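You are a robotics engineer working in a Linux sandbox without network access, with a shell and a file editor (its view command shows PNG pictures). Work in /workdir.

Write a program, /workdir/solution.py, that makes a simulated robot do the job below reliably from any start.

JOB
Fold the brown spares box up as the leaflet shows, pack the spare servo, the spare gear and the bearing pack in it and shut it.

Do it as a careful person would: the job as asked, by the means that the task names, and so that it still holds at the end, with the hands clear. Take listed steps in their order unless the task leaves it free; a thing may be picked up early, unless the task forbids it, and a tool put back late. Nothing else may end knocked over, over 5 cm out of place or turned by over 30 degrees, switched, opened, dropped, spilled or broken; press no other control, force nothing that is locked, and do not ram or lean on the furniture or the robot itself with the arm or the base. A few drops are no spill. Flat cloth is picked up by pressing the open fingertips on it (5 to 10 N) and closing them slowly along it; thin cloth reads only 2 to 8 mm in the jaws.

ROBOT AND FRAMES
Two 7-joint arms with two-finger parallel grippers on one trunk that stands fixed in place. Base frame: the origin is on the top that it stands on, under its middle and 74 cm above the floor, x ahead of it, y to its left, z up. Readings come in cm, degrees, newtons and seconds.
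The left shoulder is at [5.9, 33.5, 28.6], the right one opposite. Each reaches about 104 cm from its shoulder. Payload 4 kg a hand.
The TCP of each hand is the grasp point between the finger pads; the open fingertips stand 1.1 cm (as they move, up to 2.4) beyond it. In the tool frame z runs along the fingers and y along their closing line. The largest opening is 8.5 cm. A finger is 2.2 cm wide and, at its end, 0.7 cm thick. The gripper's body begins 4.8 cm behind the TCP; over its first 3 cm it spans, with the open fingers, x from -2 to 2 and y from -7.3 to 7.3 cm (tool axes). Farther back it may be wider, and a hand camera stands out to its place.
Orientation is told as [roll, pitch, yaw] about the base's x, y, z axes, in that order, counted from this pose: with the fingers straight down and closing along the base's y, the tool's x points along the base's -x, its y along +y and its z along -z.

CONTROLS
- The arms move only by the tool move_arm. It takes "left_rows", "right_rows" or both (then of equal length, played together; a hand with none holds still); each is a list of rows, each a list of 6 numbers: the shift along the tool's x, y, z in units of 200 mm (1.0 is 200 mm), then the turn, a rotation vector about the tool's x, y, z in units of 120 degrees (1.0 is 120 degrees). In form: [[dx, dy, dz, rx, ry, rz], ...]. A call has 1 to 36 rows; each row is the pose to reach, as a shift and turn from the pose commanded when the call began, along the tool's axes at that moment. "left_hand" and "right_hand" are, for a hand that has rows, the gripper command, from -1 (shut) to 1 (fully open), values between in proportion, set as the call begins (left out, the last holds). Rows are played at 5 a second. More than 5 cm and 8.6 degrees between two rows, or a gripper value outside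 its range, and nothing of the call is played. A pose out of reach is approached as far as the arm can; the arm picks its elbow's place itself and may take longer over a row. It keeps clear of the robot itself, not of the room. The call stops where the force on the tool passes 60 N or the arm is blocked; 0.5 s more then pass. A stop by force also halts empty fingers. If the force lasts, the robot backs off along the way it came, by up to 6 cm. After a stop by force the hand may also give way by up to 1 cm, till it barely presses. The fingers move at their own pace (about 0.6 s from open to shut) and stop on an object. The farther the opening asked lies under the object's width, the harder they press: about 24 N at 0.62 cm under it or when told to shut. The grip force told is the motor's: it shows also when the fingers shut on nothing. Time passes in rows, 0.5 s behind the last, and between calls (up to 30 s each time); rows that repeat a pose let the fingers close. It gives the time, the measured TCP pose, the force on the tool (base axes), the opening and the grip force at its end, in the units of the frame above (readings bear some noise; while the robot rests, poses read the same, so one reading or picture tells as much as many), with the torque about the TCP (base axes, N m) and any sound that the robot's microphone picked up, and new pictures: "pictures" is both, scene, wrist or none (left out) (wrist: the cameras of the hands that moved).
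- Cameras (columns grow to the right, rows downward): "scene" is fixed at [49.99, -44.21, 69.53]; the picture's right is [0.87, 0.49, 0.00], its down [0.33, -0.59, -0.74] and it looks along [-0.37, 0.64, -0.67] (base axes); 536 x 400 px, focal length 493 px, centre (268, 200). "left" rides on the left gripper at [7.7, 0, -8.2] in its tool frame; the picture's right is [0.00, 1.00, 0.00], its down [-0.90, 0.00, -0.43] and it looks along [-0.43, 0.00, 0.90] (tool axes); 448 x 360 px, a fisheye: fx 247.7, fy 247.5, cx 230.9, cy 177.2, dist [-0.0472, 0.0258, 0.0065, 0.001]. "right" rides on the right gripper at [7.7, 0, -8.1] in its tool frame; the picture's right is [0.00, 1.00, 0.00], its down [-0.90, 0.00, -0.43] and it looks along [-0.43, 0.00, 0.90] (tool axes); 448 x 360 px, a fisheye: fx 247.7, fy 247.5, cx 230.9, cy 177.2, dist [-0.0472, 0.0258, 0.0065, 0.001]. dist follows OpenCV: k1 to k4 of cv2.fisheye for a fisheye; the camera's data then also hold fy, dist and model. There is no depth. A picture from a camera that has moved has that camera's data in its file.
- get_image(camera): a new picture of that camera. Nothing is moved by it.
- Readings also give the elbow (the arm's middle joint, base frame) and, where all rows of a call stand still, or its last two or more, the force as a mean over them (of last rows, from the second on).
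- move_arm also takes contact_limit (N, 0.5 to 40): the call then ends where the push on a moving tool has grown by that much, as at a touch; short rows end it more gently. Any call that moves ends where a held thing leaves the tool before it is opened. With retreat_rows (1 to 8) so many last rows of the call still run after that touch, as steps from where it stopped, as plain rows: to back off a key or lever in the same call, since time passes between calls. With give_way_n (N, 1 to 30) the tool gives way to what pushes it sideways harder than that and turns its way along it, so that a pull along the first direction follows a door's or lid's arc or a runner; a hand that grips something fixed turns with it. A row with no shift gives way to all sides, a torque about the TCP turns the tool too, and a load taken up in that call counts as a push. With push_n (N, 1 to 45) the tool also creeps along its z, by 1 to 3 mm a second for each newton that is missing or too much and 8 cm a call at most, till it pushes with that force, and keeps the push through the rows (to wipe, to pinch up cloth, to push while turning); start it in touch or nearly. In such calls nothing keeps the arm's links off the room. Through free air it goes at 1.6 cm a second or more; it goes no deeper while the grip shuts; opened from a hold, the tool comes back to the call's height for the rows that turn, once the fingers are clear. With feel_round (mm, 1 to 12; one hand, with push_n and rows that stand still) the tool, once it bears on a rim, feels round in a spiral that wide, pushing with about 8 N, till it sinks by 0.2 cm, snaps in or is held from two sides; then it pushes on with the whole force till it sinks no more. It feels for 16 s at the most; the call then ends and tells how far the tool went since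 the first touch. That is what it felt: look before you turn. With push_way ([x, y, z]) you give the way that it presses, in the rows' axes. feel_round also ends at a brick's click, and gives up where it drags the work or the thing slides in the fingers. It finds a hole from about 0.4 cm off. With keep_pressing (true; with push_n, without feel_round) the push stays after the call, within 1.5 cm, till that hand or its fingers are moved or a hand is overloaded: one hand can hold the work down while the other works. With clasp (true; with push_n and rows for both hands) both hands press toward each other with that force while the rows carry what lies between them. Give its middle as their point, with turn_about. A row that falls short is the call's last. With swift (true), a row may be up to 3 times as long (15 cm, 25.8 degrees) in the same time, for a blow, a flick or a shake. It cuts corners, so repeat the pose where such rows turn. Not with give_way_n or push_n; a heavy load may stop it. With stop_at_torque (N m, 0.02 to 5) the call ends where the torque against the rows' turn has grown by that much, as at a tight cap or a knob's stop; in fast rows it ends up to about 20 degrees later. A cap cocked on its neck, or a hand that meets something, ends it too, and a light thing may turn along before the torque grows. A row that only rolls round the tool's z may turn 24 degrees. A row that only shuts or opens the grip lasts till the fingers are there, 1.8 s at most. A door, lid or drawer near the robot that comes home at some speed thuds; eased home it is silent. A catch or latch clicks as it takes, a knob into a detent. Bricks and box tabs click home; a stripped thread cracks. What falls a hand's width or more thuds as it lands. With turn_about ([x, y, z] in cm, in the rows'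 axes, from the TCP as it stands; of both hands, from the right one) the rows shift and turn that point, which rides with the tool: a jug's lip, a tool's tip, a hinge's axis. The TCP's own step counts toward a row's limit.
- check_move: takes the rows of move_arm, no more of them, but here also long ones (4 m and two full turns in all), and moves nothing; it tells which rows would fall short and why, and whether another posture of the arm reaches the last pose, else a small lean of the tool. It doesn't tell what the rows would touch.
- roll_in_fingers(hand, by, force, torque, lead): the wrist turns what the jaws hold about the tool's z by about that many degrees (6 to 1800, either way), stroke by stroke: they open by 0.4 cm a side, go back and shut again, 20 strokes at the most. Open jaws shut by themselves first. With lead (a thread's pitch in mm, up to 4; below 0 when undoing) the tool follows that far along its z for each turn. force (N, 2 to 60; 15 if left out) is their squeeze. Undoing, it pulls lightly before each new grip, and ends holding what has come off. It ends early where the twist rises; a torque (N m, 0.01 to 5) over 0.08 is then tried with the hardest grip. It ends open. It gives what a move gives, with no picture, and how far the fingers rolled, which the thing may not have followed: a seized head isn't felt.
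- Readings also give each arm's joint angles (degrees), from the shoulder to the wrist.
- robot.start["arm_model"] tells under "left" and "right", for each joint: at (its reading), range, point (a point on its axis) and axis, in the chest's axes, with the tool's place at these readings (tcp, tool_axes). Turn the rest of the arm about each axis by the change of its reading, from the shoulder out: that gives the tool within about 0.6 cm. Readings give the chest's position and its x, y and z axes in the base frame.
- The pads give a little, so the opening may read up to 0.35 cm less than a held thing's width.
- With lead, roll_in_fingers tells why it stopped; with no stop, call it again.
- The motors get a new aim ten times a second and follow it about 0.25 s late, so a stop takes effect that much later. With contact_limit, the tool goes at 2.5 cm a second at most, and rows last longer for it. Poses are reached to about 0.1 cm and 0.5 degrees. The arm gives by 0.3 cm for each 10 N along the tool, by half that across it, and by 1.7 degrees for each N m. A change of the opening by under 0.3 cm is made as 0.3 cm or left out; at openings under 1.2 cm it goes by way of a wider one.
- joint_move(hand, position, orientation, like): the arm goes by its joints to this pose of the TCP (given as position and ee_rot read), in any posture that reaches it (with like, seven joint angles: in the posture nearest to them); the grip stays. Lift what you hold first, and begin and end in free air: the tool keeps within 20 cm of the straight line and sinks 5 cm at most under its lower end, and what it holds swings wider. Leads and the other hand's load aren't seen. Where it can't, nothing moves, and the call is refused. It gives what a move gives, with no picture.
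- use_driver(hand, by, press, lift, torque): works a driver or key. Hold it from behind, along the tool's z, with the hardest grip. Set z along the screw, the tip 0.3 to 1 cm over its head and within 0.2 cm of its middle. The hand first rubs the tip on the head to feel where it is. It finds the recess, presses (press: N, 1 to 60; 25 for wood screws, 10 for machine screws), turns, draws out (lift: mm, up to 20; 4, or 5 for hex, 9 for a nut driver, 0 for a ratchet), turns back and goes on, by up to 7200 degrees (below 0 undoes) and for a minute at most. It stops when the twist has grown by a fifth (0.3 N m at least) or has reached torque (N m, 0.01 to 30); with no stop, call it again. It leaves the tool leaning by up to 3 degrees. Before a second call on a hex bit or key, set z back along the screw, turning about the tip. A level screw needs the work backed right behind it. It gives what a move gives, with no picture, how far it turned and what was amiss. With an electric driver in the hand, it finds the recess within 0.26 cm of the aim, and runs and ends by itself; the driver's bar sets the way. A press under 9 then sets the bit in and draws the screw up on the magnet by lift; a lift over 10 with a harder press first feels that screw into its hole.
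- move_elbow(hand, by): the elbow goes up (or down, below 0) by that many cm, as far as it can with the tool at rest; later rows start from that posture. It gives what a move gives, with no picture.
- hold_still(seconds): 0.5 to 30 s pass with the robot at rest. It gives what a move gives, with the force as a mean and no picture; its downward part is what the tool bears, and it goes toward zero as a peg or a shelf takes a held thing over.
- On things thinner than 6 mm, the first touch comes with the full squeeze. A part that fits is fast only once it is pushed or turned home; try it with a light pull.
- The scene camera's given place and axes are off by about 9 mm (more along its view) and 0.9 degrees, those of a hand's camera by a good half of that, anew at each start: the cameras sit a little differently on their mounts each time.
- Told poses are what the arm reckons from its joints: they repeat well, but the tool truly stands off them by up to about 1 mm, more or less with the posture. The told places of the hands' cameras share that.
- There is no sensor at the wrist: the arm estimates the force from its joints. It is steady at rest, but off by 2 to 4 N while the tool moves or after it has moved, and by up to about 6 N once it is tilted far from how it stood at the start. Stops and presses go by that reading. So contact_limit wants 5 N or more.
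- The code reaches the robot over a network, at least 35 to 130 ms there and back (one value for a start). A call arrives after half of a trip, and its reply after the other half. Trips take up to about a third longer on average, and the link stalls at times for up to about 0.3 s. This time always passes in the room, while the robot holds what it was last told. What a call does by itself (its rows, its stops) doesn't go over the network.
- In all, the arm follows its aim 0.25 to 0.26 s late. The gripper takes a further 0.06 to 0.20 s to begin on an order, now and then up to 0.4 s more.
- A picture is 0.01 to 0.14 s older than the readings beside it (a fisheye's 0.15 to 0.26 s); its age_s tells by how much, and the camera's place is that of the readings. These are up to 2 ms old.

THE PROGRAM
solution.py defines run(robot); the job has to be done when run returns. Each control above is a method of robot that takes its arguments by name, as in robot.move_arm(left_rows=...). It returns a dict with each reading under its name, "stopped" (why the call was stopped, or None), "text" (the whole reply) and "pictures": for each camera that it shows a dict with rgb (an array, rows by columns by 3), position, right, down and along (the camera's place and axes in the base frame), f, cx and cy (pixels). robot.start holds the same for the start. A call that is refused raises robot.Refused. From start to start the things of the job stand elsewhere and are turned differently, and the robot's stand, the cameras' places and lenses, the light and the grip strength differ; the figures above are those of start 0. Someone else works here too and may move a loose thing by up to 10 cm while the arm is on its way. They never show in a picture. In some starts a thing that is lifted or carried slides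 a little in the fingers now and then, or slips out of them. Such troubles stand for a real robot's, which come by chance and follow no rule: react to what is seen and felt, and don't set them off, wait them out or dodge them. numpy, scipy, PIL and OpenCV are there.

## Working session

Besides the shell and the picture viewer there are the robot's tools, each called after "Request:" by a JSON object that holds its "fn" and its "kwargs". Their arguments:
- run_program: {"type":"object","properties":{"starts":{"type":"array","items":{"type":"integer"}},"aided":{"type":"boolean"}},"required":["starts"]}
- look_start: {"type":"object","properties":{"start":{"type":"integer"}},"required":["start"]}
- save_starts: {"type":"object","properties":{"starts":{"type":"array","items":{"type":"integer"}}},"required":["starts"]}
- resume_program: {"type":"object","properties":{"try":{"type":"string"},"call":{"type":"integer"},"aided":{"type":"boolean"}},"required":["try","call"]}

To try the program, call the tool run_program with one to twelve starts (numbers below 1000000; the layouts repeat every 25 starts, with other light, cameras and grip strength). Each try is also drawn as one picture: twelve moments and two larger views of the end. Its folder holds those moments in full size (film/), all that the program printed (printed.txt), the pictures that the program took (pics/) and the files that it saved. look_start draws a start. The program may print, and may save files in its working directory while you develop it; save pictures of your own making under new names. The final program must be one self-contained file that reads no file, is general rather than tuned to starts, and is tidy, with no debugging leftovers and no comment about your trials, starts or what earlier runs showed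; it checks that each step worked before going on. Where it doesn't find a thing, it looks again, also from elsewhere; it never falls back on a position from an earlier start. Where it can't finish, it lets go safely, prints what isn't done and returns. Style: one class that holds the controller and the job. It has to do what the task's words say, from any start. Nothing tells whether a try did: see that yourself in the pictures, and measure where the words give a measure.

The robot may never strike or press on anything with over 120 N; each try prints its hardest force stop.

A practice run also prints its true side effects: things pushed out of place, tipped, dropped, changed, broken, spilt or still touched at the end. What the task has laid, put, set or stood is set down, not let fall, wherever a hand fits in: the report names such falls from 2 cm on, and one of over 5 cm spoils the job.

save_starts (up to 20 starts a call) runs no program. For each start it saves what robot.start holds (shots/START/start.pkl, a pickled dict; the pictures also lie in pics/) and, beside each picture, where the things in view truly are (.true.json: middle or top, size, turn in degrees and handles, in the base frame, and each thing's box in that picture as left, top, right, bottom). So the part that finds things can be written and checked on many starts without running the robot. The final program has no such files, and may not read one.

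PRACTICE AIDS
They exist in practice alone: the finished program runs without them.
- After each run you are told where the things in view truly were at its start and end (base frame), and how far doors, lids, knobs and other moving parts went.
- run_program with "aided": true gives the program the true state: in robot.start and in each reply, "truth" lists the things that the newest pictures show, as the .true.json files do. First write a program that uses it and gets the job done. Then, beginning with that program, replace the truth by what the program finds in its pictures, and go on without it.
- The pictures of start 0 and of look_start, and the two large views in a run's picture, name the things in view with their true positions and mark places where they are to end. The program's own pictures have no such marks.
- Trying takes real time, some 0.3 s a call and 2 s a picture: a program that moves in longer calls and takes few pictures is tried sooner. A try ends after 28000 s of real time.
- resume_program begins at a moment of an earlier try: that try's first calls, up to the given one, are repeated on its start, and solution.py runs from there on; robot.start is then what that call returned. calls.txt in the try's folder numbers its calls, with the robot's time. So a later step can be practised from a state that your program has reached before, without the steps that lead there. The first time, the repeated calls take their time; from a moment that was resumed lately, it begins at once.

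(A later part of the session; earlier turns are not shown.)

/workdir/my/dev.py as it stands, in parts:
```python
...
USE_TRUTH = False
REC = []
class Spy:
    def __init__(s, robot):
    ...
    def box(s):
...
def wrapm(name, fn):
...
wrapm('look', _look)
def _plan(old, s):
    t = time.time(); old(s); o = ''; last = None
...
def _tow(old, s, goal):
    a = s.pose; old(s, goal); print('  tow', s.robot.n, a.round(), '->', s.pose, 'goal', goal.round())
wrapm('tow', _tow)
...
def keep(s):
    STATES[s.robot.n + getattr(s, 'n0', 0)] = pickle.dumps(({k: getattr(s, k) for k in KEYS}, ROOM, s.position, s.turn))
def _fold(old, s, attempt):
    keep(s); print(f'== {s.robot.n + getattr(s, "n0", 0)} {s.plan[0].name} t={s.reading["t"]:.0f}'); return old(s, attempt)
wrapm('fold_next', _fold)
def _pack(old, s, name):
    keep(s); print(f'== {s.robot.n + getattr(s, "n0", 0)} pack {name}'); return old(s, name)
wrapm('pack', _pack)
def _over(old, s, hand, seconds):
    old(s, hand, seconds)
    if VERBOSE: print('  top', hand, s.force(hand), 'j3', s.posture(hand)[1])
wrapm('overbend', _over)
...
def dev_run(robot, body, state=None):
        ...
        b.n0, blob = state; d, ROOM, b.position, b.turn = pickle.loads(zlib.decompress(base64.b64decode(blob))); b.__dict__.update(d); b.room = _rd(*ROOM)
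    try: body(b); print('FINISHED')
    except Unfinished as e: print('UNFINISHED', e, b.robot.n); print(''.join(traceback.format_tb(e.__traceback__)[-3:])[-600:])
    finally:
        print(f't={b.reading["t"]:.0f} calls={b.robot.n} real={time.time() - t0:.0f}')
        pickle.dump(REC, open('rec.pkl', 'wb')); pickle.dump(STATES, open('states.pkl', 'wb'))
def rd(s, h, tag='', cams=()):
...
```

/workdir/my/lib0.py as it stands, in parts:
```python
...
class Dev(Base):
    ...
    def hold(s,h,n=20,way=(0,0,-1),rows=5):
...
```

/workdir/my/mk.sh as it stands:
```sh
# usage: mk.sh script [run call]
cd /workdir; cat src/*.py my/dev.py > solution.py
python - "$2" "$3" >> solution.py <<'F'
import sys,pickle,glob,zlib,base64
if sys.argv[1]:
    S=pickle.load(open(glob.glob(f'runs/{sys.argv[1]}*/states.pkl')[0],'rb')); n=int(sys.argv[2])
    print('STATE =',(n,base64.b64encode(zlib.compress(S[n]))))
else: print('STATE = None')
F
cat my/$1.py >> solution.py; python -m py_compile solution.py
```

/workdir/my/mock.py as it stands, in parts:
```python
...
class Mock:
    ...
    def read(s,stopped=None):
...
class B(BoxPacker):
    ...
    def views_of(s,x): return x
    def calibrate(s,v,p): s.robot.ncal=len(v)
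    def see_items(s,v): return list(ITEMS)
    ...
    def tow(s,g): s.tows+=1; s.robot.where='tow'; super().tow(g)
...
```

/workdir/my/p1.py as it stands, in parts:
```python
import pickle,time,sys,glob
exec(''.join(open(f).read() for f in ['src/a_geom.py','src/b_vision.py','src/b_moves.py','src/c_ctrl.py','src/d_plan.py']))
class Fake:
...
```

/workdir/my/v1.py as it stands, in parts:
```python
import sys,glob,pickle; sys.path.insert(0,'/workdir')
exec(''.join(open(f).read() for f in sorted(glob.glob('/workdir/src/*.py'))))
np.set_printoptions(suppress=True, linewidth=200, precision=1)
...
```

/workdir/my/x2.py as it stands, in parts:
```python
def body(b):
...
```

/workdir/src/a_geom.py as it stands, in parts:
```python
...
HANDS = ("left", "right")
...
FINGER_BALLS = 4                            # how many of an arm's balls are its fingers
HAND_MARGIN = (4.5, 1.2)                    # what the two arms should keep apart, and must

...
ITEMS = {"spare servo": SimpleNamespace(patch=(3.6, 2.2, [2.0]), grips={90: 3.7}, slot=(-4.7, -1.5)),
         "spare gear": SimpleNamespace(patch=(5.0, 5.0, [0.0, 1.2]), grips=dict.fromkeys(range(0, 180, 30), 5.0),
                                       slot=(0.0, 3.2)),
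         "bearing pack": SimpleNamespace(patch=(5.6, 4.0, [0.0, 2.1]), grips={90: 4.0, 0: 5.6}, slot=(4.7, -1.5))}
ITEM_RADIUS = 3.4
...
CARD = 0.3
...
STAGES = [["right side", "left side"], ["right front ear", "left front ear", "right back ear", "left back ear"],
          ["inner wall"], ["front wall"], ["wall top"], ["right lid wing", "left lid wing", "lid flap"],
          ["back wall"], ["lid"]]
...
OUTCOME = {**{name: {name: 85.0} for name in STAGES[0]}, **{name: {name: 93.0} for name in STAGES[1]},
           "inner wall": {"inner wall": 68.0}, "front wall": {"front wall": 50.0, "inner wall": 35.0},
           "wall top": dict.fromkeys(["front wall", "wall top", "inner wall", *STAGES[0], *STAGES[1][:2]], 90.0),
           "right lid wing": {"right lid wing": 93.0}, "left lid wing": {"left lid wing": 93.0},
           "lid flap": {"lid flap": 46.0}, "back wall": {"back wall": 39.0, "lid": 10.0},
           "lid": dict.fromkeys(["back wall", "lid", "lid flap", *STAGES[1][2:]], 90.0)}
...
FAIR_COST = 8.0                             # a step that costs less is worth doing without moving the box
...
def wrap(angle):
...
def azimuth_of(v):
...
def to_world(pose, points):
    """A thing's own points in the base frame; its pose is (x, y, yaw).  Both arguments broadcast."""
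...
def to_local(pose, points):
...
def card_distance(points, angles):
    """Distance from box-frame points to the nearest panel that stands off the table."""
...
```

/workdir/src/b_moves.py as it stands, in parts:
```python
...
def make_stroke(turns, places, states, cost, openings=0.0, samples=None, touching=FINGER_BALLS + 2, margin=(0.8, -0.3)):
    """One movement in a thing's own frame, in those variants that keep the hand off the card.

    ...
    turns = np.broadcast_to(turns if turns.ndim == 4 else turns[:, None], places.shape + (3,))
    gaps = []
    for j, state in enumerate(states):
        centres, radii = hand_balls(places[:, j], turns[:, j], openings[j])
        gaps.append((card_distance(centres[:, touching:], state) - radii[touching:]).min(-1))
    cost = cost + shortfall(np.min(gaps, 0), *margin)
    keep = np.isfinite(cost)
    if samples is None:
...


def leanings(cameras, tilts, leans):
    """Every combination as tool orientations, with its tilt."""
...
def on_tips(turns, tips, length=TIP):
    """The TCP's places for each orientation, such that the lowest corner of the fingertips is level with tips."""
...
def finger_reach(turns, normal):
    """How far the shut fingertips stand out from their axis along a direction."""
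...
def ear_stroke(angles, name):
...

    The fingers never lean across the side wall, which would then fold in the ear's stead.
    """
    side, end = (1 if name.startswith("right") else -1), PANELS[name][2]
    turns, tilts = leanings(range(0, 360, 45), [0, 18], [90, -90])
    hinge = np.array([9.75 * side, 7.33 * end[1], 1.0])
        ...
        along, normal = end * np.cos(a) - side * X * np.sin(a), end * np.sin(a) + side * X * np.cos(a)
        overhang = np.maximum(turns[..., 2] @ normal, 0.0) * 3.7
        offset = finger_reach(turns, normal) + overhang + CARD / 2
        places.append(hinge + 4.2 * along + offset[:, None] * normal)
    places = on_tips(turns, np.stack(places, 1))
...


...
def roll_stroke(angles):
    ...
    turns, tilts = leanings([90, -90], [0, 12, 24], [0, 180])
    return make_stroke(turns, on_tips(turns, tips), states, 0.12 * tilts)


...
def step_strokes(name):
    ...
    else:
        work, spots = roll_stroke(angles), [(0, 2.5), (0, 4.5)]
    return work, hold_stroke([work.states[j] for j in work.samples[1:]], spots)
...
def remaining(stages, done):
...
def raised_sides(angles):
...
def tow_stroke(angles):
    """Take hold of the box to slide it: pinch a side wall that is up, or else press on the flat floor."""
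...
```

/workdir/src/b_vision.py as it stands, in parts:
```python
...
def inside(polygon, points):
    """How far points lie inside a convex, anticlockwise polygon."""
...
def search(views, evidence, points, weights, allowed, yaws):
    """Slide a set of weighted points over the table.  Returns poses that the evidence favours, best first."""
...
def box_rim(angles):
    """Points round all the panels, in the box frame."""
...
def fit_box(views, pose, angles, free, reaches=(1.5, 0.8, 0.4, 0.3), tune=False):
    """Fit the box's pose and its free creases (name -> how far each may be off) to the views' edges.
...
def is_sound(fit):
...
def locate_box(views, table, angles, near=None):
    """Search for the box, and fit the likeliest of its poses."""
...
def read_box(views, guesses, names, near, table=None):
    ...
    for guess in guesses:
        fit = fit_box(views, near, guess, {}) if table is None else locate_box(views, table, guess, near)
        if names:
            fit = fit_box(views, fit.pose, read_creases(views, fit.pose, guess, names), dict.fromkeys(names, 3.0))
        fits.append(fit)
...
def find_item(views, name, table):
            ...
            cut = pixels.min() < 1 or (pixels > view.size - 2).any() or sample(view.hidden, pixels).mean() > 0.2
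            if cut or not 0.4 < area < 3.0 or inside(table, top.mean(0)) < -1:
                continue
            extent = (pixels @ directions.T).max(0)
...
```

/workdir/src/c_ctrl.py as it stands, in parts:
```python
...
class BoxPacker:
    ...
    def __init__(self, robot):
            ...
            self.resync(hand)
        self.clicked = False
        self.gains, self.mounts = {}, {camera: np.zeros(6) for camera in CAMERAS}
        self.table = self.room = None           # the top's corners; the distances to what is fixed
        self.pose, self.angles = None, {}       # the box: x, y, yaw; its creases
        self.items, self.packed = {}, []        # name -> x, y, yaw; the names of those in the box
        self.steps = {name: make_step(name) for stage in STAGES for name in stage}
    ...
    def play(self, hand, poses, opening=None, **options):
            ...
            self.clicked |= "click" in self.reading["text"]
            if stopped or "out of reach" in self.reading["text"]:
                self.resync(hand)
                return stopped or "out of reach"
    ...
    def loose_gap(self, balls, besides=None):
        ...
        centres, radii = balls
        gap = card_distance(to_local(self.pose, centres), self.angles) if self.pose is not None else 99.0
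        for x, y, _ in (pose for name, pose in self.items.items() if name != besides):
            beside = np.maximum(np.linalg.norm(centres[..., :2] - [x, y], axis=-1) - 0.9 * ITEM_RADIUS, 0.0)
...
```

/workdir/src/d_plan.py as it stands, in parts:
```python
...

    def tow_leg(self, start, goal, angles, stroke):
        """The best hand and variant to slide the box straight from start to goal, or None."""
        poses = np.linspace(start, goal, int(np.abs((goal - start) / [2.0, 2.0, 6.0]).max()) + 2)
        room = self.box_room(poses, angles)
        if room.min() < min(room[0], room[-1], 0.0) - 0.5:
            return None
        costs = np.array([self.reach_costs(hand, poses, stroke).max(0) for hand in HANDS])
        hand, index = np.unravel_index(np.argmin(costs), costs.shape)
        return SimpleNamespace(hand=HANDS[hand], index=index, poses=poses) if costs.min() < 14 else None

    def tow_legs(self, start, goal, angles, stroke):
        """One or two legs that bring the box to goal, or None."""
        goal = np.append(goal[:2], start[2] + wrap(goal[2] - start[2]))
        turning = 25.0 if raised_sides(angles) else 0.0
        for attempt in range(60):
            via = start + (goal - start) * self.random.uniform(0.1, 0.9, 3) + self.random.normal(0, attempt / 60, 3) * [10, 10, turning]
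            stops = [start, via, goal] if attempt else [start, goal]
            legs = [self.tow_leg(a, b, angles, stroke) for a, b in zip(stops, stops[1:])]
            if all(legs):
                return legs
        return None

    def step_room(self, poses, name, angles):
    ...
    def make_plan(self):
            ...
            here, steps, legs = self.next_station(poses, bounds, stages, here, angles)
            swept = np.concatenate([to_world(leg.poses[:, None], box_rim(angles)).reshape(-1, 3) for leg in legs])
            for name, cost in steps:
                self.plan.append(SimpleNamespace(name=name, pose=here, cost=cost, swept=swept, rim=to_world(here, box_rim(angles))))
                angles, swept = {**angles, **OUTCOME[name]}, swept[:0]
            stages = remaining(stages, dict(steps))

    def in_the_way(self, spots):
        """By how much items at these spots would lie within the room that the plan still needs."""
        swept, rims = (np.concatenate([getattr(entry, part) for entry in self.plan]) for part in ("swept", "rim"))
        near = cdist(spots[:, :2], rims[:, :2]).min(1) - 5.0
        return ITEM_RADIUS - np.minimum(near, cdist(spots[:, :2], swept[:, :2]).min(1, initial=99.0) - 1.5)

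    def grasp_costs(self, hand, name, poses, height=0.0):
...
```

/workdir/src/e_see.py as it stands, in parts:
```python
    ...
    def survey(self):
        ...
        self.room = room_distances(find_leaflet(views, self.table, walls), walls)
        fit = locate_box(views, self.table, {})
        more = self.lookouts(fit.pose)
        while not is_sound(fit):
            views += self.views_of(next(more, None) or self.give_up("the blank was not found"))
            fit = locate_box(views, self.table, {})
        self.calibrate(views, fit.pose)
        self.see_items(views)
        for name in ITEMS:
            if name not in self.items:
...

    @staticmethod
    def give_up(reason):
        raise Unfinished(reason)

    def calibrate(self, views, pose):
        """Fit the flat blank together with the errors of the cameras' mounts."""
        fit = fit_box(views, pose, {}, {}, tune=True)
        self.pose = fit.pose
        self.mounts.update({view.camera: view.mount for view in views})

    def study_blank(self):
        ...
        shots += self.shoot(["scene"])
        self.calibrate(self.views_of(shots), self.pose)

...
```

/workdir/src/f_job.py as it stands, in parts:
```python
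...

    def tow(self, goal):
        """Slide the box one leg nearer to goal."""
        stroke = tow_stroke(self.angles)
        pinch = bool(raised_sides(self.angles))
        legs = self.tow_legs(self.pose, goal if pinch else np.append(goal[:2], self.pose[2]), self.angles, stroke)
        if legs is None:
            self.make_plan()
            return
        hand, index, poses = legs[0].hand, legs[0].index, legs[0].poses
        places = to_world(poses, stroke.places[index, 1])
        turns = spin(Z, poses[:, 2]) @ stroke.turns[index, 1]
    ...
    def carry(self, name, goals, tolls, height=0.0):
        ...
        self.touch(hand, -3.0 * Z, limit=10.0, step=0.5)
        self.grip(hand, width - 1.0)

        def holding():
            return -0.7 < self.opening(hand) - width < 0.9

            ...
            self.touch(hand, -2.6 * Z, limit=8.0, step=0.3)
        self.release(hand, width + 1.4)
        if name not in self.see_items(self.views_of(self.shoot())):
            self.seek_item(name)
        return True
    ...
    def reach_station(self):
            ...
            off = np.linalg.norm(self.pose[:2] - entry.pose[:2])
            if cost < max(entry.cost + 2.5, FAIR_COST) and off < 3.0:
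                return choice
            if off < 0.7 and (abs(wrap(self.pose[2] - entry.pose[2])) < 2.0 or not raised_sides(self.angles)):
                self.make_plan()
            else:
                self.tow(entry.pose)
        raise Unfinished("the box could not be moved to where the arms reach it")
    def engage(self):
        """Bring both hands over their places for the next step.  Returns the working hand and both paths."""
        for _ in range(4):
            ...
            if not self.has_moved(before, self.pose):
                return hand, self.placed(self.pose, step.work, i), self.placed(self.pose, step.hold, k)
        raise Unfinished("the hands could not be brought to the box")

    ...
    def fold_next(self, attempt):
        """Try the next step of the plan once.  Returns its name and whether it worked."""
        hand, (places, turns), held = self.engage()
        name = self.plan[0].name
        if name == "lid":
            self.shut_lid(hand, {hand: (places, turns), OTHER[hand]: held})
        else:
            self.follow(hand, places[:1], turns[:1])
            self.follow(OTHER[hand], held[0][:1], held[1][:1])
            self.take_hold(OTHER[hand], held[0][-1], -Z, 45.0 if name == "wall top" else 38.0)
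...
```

View /workdir/my/m.png

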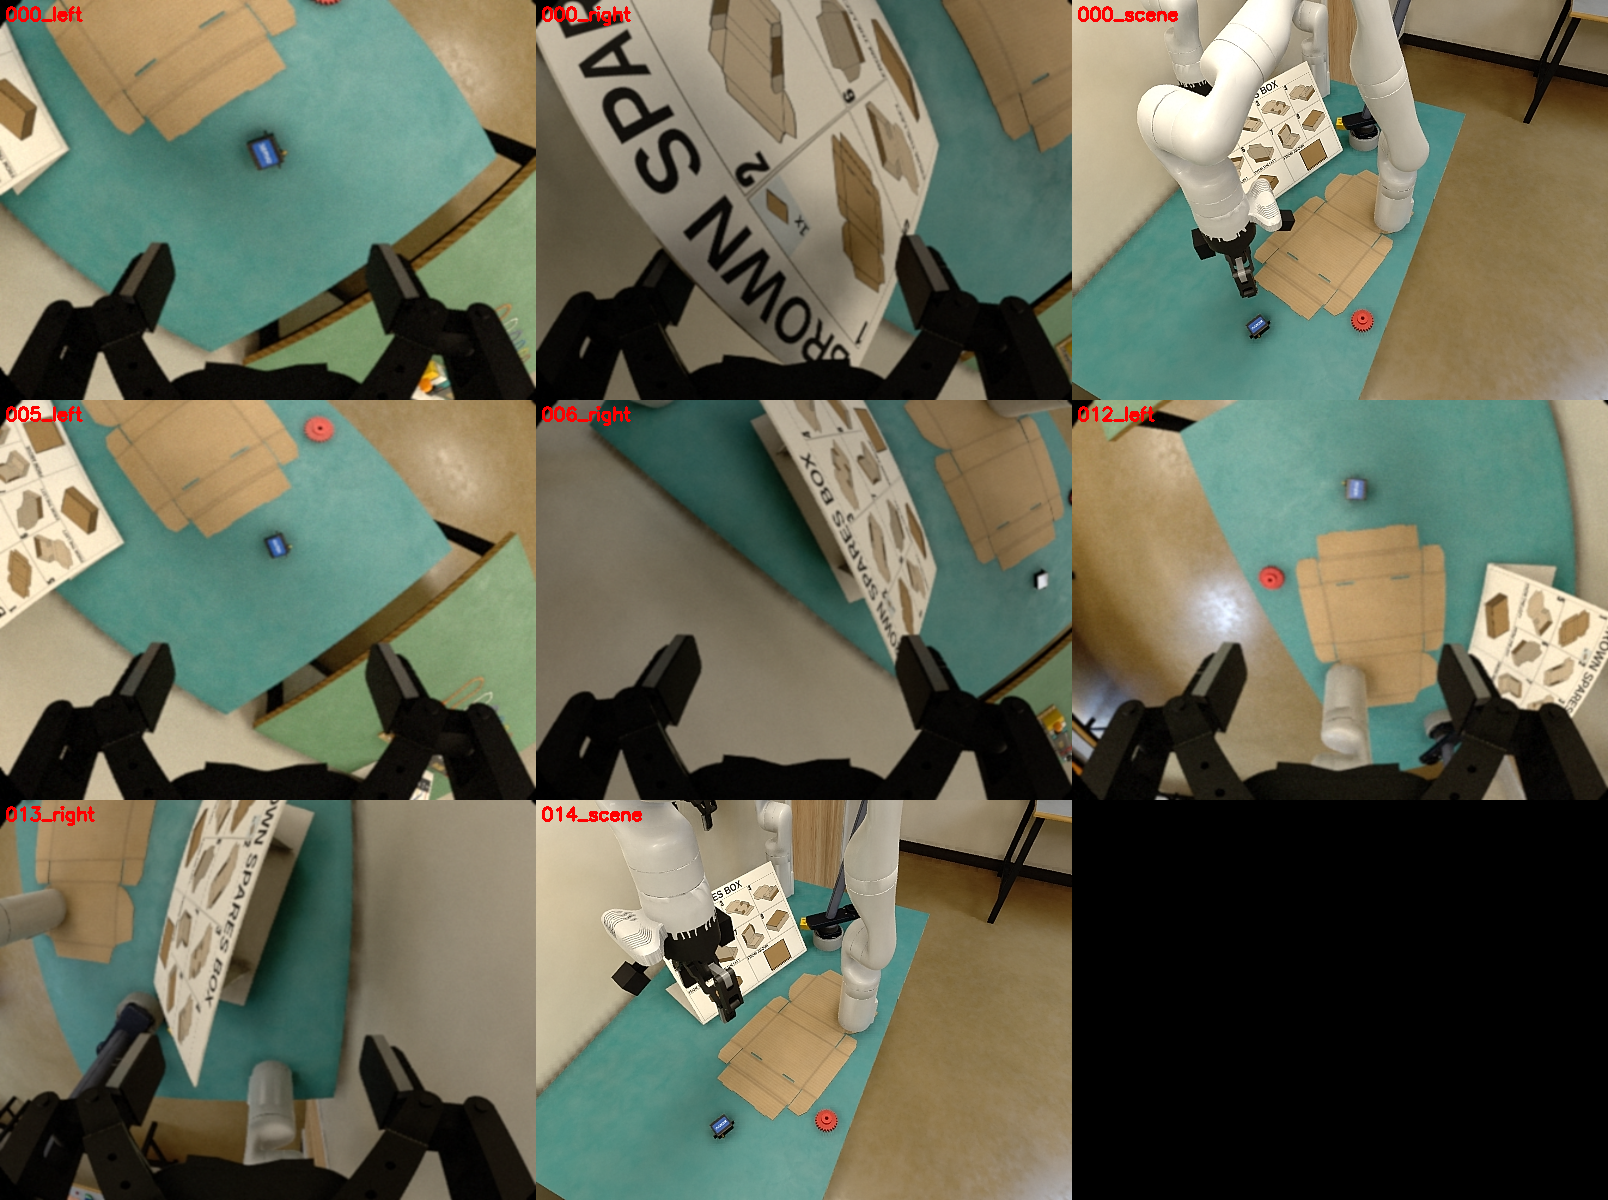

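```bash
cd /workdir; cat > my/ed.py <<'F'
def rep(f,a,b,n=1):
    p='/workdir/src/'+f+'.py' if '/' not in f else f; s=open(p).read(); assert s.count(a)==n,(f,s.count(a),a[:80]); open(p,'w').write(s.replace(a,b))
F
python - <<'F'
exec(open('/workdir/my/ed.py').read())
rep('a_geom','HAND_MARGIN = (4.5, 1.2)','HAND_MARGIN = (5.0, 2.5)')
rep('b_moves','''    The fingers never lean across the side wall, which would then fold in the ear's stead.
''','''    The wrist leans only away from the crease: else the fingers would bear on the ear's top edge,
    and the side wall would fold in its stead.
''')
rep('b_moves','leanings(range(0, 360, 45), [0, 18], [90, -90])','leanings(range(0, 360, 45), [0, 15, 28], [azimuth_of(end)])')
rep('b_moves','''        overhang = np.maximum(turns[..., 2] @ normal, 0.0) * 3.7
        offset = finger_reach(turns, normal) + overhang + CARD / 2
''','''        offset = finger_reach(turns, normal) + CARD / 2
''')
rep('b_moves','''roll_stroke(angles), [(0, 2.5), (0, 4.5)]''','''roll_stroke(angles), [(0, 2.5), (0, 4.5), (-3, 4), (3, 4)]''')
rep('b_moves','''    return make_stroke(turns, on_tips(turns, tips), states, 0.12 * tilts)
''','''    return make_stroke(turns, on_tips(turns, tips), states, 0.12 * tilts, samples=[0, 0, 1, 5, 7, 9, 11, 13])
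''')
# tow
rep('d_plan','''    def tow_leg(self, start, goal, angles, stroke):
        """The best hand and variant to slide the box straight from start to goal, or None."""
        poses = np.linspace(start, goal, int(np.abs((goal - start) / [2.0, 2.0, 6.0]).max()) + 2)
        room = self.box_room(poses, angles)
        if room.min() < min(room[0], room[-1], 0.0) - 0.5:
            return None
        costs = np.array([self.reach_costs(hand, poses, stroke).max(0) for hand in HANDS])
        hand, index = np.unravel_index(np.argmin(costs), costs.shape)
        return SimpleNamespace(hand=HANDS[hand], index=index, poses=poses) if costs.min() < 14 else None

    def tow_legs(self, start, goal, angles, stroke):
        """One or two legs that bring the box to goal, or None."""
        goal = np.append(goal[:2], start[2] + wrap(goal[2] - start[2]))
        turning = 25.0 if raised_sides(angles) else 0.0
        for attempt in range(60):
            via = start + (goal - start) * self.random.uniform(0.1, 0.9, 3) + self.random.normal(0, attempt / 60, 3) * [10, 10, turning]
            stops = [start, via, goal] if attempt else [start, goal]
            legs = [self.tow_leg(a, b, angles, stroke) for a, b in zip(stops, stops[1:])]
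            if all(legs):
                return legs
        return None
''','''    def tow_leg(self, poses, stroke):
        """The best hand and variant to slide the box through poses, or None."""
        costs = np.array([self.reach_costs(hand, poses, stroke).max(0) for hand in HANDS])
        hand, index = np.unravel_index(np.argmin(costs), costs.shape)
        return SimpleNamespace(hand=HANDS[hand], index=index, poses=poses) if costs.min() < 14 else None

    def tow_legs(self, start, goal, angles, stroke, vias=()):
        """Straight legs that bring the box to goal, or None; vias are stops that have served before."""
        goal = np.append(goal[:2], start[2] + wrap(goal[2] - start[2]))
        least = min(*self.box_room([start, goal], angles), 0.0) - 0.5
        scatter = np.array([12.0, 12.0, 25.0 if raised_sides(angles) else 0.0])
        ways = [[], *([*vias[n:]] for n in reversed(range(len(vias))))]
        for attempt in range(150):
            shares = np.sort(self.random.uniform(0.0, 1.0, (1 + (attempt > 80), 3)), 0)
            ways.append(start + (goal - start) * shares + self.random.normal(0, min(attempt / 40, 1), shares.shape) * scatter)
        for way in ways:
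            stops = [start, *(via + 360.0 * np.round((start[2] - via[2]) / 360.0) * Z for via in way), goal]
            paths = [np.linspace(a, b, int(np.abs((b - a) / [2.0, 2.0, 4.0]).max()) + 2) for a, b in zip(stops, stops[1:])]
            if self.box_room(np.concatenate(paths), angles).min() >= least:
                legs = [self.tow_leg(poses, stroke) for poses in paths]
                if all(legs):
                    return legs
        return None
''')
rep('d_plan','''            swept = np.concatenate([to_world(leg.poses[:, None], box_rim(angles)).reshape(-1, 3) for leg in legs])
            for name, cost in steps:
                self.plan.append(SimpleNamespace(name=name, pose=here, cost=cost, swept=swept, rim=to_world(here, box_rim(angles))))
                angles, swept = {**angles, **OUTCOME[name]}, swept[:0]
''','''            for name, cost in steps:
                self.plan.append(SimpleNamespace(name=name, pose=here, cost=cost, legs=legs, rim=box_rim(angles)))
                angles, legs = {**angles, **OUTCOME[name]}, []
''')
rep('d_plan','''        swept, rims = (np.concatenate([getattr(entry, part) for entry in self.plan]) for part in ("swept", "rim"))
        near = cdist(spots[:, :2], rims[:, :2]).min(1) - 5.0
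        return ITEM_RADIUS - np.minimum(near, cdist(spots[:, :2], swept[:, :2]).min(1, initial=99.0) - 1.5)
''','''        gaps = []
        for entry in self.plan:
            for poses, margin in [(entry.pose, 5.0), *((leg.poses[:, None], 1.5) for leg in entry.legs)]:
                gaps.append(cdist(spots[:, :2], to_world(poses, entry.rim).reshape(-1, 3)[:, :2]).min(1) - margin)
        return ITEM_RADIUS - np.min(gaps, 0)
''')
rep('f_job','''    def tow(self, goal):
        """Slide the box one leg nearer to goal."""
        stroke = tow_stroke(self.angles)
        pinch = bool(raised_sides(self.angles))
        legs = self.tow_legs(self.pose, goal if pinch else np.append(goal[:2], self.pose[2]), self.angles, stroke)
        if legs is None:
            self.make_plan()
            return
        hand, index, poses = legs[0].hand, legs[0].index, legs[0].poses
''','''    def tow(self, entry):
        """Slide the box one leg nearer to where an entry of the plan wants it."""
        stroke = tow_stroke(self.angles)
        pinch = bool(raised_sides(self.angles))
        goal = entry.pose if pinch else np.append(entry.pose[:2], self.pose[2])
        vias = [leg.poses[-1] for leg in entry.legs[:-1] if self.has_moved(self.pose, leg.poses[-1])]
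        entry.legs = self.tow_legs(self.pose, goal, self.angles, stroke, vias)
        if entry.legs is None:
            self.make_plan()
            return
        self.clear_items()
        hand, index, poses = entry.legs[0].hand, entry.legs[0].index, entry.legs[0].poses
''')
rep('f_job','''            if cost < max(entry.cost + 2.5, FAIR_COST) and off < 3.0:
                return choice''','''            if cost < max(entry.cost + 2.5, FAIR_COST) and off < 3.0:
                entry.legs = []
                return choice''')
rep('f_job','self.tow(entry.pose)','self.tow(entry)')
rep('my/dev.py' and '/workdir/my/dev.py',"'goal', goal.round())","'goal', goal.pose.round())")
# control
rep('c_ctrl','''        gap = card_distance(to_local(self.pose, centres), self.angles) if self.pose is not None else 99.0
''','''        gap = card_distance(to_local(self.pose, centres), self.angles)
''')
rep('c_ctrl','''        self.pose, self.angles = None, {}       # the box: x, y, yaw; its creases
''','''        self.pose = np.zeros(3)                 # the box's x, y and yaw
        self.angles = {}                        # its creases
''')
# vision
rep('e_see','''        fit = locate_box(views, self.table, {})
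        more = self.lookouts(fit.pose)
        while not is_sound(fit):
            views += self.views_of(next(more, None) or self.give_up("the blank was not found"))
            fit = locate_box(views, self.table, {})
        self.calibrate(views, fit.pose)
        self.see_items(views)
''','''        self.pose = locate_box(views, self.table, {}).pose
        more = self.lookouts(self.pose)
        while not self.calibrate(views):
            shots = next(more, None)
            if shots is None:
                raise Unfinished("the blank was not found")
            views += self.views_of(shots)
            self.pose = locate_box(views, self.table, {}).pose
        self.see_items(views)
''')
rep('e_see','''    @staticmethod
    def give_up(reason):
        raise Unfinished(reason)

    def calibrate(self, views, pose):
        """Fit the flat blank together with the errors of the cameras' mounts."""
        fit = fit_box(views, pose, {}, {}, tune=True)
        self.pose = fit.pose
        self.mounts.update({view.camera: view.mount for view in views})
''','''    def calibrate(self, views):
        """Fit the flat blank together with the errors of the cameras' mounts.  Returns whether that worked."""
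        fit = fit_box(views, self.pose, {}, {}, tune=True)
        if is_sound(fit):
            self.pose = fit.pose
            self.mounts.update({view.camera: view.mount for view in views})
        for view in views:
            view.mount = self.mounts[view.camera]
        return is_sound(fit)
''')
rep('e_see','self.calibrate(self.views_of(shots), self.pose)','self.calibrate(self.views_of(shots))')
rep('/workdir/my/mock.py','def calibrate(s,v,p)','def calibrate(s,v)')
rep('b_vision','''        fit = fit_box(views, near, guess, {}) if table is None else locate_box(views, table, guess, near)
        if names:
''','''        pose = near if table is None else locate_box(views, table, guess, near).pose
        for _ in range(4):
            fit, pose, before = *(2 * [None]), pose
        if names:
''')
rep('b_vision','''        pose = near if table is None else locate_box(views, table, guess, near).pose
        for _ in range(4):
            fit, pose, before = *(2 * [None]), pose
''','''        pose = near if table is None else locate_box(views, table, guess, near).pose
        for _ in range(4):
            fit = fit_box(views, pose, guess, {})
            if np.abs(fit.pose - pose) @ [1.0, 1.0, 0.2] < 0.6:
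                break
            pose = fit.pose
''')
rep('b_vision','''            if cut or not 0.4 < area < 3.0 or inside(table, top.mean(0)) < -1:
''','''            grazing = np.linalg.norm(top.mean(0) - view.position) > 2.6 * (view.position[2] - 1.0)
            if cut or grazing or not 0.4 < area < 3.0 or inside(table, top.mean(0)) < 0:
''')
F
sed -n '/^def is_sound/,/^$/p' src/b_vision.py; (python my/mock.py 0 1 3 5 > my/o1.txt 2>&1 &) ; python my/mock.py 7 14 16 6 > my/o2.txt 2>&1; sleep 5; cat my/o1.txt my/o2.txt | cut -c1-250
```

```text
def is_sound(fit):
    found, missing = sum(fit.found.values()), sum(fit.missing.values())
    return found > 60 and missing < 0.15 * found and max(fit.doubt["x"], fit.doubt["y"]) < 0.3

0 ok t=966 calls=427 cpu=18 parks=8 tows=5 cal=7  servo[ 17. -14.]->l[-18.  58.] gear[  4. -12.]->l[-2. 54.] servo[-18.  58.]->l[ 17. -20.] gear[-2. 54.]->l[ 22. -16.] pack[18. 61.]->l[ 26. -21.]
1 ok t=909 calls=402 cpu=23 parks=5 tows=3 cal=7  servo[ 5. 15.]->r[ 38. -50.] gear[19. 13.]->r[ 50. -50.] servo[ 38. -50.]->r[39. 20.] gear[ 50. -50.]->r[33. 23.] pack[ 18. -59.]->r[37. 29.]
3 ok t=938 calls=419 cpu=20 parks=6 tows=5 cal=7  servo[  6. -22.]->r[-10. -34.] gear[ 18. -19.]->l[22. 66.] servo[-10. -34.]->r[ 18. -20.] gear[22. 66.]->l[ 23. -16.] pack[19. 55.]->l[ 27. -21.]
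7 ok t=981 calls=433 cpu=21 parks=8 tows=6 cal=7  servo[ 27. -15.]->l[26. 66.] gear[ 12. -16.]->l[-18.  58.] servo[26. 66.]->l[27. 20.] gear[-18.  58.]->l[23. 14.] pack[20. 58.]->l[18. 18.]
14 ok t=896 calls=406 cpu=7 parks=7 tows=3 cal=7  servo[48. 51.]->l[58. 62.] gear[25. 58.]->l[46. 74.] servo[58. 62.]->l[26. 30.] gear[46. 74.]->l[32. 29.] pack[  3. -10.]->l[31. 22.]
16 ok t=904 calls=420 cpu=12 parks=8 tows=3 cal=7  servo[32. 63.]->l[46. 74.] gear[47. 58.]->l[58. 66.] pack[13.  8.]->r[-6. 14.] servo[46. 74.]->l[30. 27.] gear[58. 66.]->l[36. 25.] pack[-6. 14.]->r[34. 19.]
   slow route 2 249
6 ok t=1037 calls=446 cpu=17 parks=8 tows=5 cal=7  servo[24. 17.]->r[ 38. -42.] gear[7. 9.]->r[ 30. -50.] pack[ 22. -44.]->r[ 22. -58.] servo[ 38. -42.]->r[20. 25.] gear[ 30. -50.]->r[27. 23.] pack[ 22. -58.]->r[25. 17.]
```

```bash
cd /workdir; python - <<'F'
exec(open('/workdir/my/ed.py').read())
rep('f_job','''        """Bring both hands over their places for the next step.  Returns the working hand and both paths."""''',
 '''        """Bring both hands over their places for the next step.  Returns the working hand and both variants."""''')
rep('f_job','''                return hand, self.placed(self.pose, step.work, i), self.placed(self.pose, step.hold, k)
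''','''                return hand, i, k
''')
rep('f_job','''        """Try the next step of the plan once.  Returns its name and whether it worked."""
        hand, (places, turns), held = self.engage()
        name = self.plan[0].name
''','''        """Try the next step of the plan once.  Returns its name and whether it worked."""
        hand, i, k = self.engage()
        name = self.plan[0].name
        step = self.steps[name]
        (places, turns), held = self.placed(self.pose, step.work, i), self.placed(self.pose, step.hold, k)
        step.work.cost[i] += 1.5                # another try had better go about it differently
        step.hold.cost[k] += 1.0
''')
rep('f_job','''        self.grip(hand, width - 1.0)

''','''        self.grip(hand, width - 1.0)
        self.laden = hand

''')
rep('f_job','''        self.release(hand, width + 1.4)
''','''        self.release(hand, width + 1.4)
        self.laden = None
''')
rep('c_ctrl','''        self.clicked = False
''','''        self.clicked = False                    # whether a click has been heard
        self.laden = None                       # the hand that carries an item
''')
rep('c_ctrl','''            if stopped or "out of reach" in self.reading["text"]:
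''','''            short = "out of reach" in self.reading["text"] and len(self.line(self.measured(hand), batch[-1], 0.5)) > 1
            if stopped or short:
''')
open('/workdir/src/g_end.py','w').write('''
    def withdraw(self):
        """Set down what is carried, let go of the card, and lift the hands off."""
        for hand in HANDS:
            self.resync(hand)
            if hand == self.laden:
                self.touch(hand, (1.5 - self.position[hand][2]) * Z, limit=8.0, step=0.5)
            if hand == self.laden or 0.12 < self.opening(hand) < 0.8:
                self.grip(hand, min(self.opening(hand) + 1.5, 8.5))
        for hand in sorted(HANDS, key=lambda hand: -self.position[hand][2]):
            self.shift(hand, max(18.0 - self.position[hand][2], 0.0) * Z, contact_limit=15.0)

    def run(self):
        try:
            self.do_job()
        except (Unfinished, self.robot.Refused) as trouble:
            unfolded = [f"fold the {name}" for stage in remaining(STAGES, self.done) for name in stage]
            unpacked = [f"pack the {name}" for name in ITEMS if name not in self.packed]
            print(f"Stopped: {trouble}.  Not done: {', '.join(unfolded + unpacked) or 'clear the hands'}.")
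            self.withdraw()
        else:
            print("The box is folded, packed and shut.")


def run(robot):
    BoxPacker(robot).run()
''')
d=open('/workdir/my/dev.py').read()
d=d.replace('''REC = []
''','''REC = []; LOG = []; _print = print
def print(*a): LOG.append(' '.join(map(str, a)))
''')
d=d.replace('''    try: body(b); print('FINISHED')
    except Unfinished as e: print('UNFINISHED', e, b.robot.n); print(''.join(traceback.format_tb(e.__traceback__)[-3:])[-600:])
    finally:
''','''    try: body(b); print('FINISHED'); _print('FINISHED')
    except Exception as e:
        print('UNFINISHED', repr(e), b.robot.n, [f'{f.name}:{f.lineno}' for f in traceback.extract_tb(e.__traceback__) if f.name[0] not in '<_'][2:]); _print(LOG[-1][:300])
    finally:
''')
d=d.replace('''        pickle.dump(REC,''','''        open('log.txt', 'w').write('\\n'.join(LOG) + '\\n'); pickle.dump(REC,''')
d=d.replace('''def _plan(old, s):''','''def _cal(old, s, views):
    ok = old(s, views); p, _ = s.robot.box()
    if not ok or p is not None and np.abs(wrap(s.pose - p)) @ [1, 1, .2] > 0.6: print('  calibrate', ok, s.pose, p)
    return ok
wrapm('calibrate', _cal)
def _plan(old, s):''')
d=d.replace('''def _fold(old, s, attempt):
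    keep(s); print(f'== {s.robot.n + getattr(s, "n0", 0)} {s.plan[0].name} t={s.reading["t"]:.0f}'); return old(s, attempt)
''','''def _fold(old, s, attempt):
    keep(s); print(f'== {s.robot.n + getattr(s, "n0", 0)} {s.plan[0].name} t={s.reading["t"]:.0f}'); r = old(s, attempt)
    if not r[1]: print('  FAILED', r[0])
    return r
def _engage(old, s):
    hand, i, k = old(s); st = s.steps[s.plan[0].name]; f = lambda v: ' '.join(f'{x:.1f}' for x in v)
    print('  by', hand, 'x', f(st.work.turns[i, 0][:, 0]), 'z', f(st.work.turns[i, 0][:, 2]), 'hold', f(st.hold.places[k, -1]), 'z', f(st.hold.turns[k, 0][:, 2])); return hand, i, k
wrapm('engage', _engage)
''')
open('/workdir/my/dev.py','w').write(d)
F
cat > my/lg.sh <<'F'
# usage: lg.sh RUNPREFIX : only the unusual lines of each log
for d in /workdir/runs/$1*; do echo "#### $(basename $d)"; python - $d/log.txt <<'G'
import sys,re
head='';by=''
for l in open(sys.argv[1]):
    l=l.rstrip()
    if l.startswith('=='): head=l; by=''; continue
    if l.startswith('  by'): by=l; continue
    bad=any(k in l for k in ('STOP','SHORT','FAILED','FINISHED','calibrate','heard','t=','NOTE')) or l.startswith('plan')
    if l.startswith('  look'):
        m=re.search(r'err \[(.*?)\]',l)
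        if m:
            e=[abs(float(x)) for x in m.group(1).split(',')]; bad=e[0]+e[1]>0.8 or e[2]>1.6 or any(abs(int(a)-int(b))>8 for a,b in re.findall(r'\((-?\d+), (-?\d+)\)',l)) or not l.rstrip().endswith('}')
    if bad:
        if head: print(head+by); head=''
        print(l[:230].replace('; the commanded pose is now the measured one','').replace('hand out of reach, approached as far as the arm can','').replace("'",''))
G
done
F
sh my/mk.sh jv
```

```text
(no output)
```

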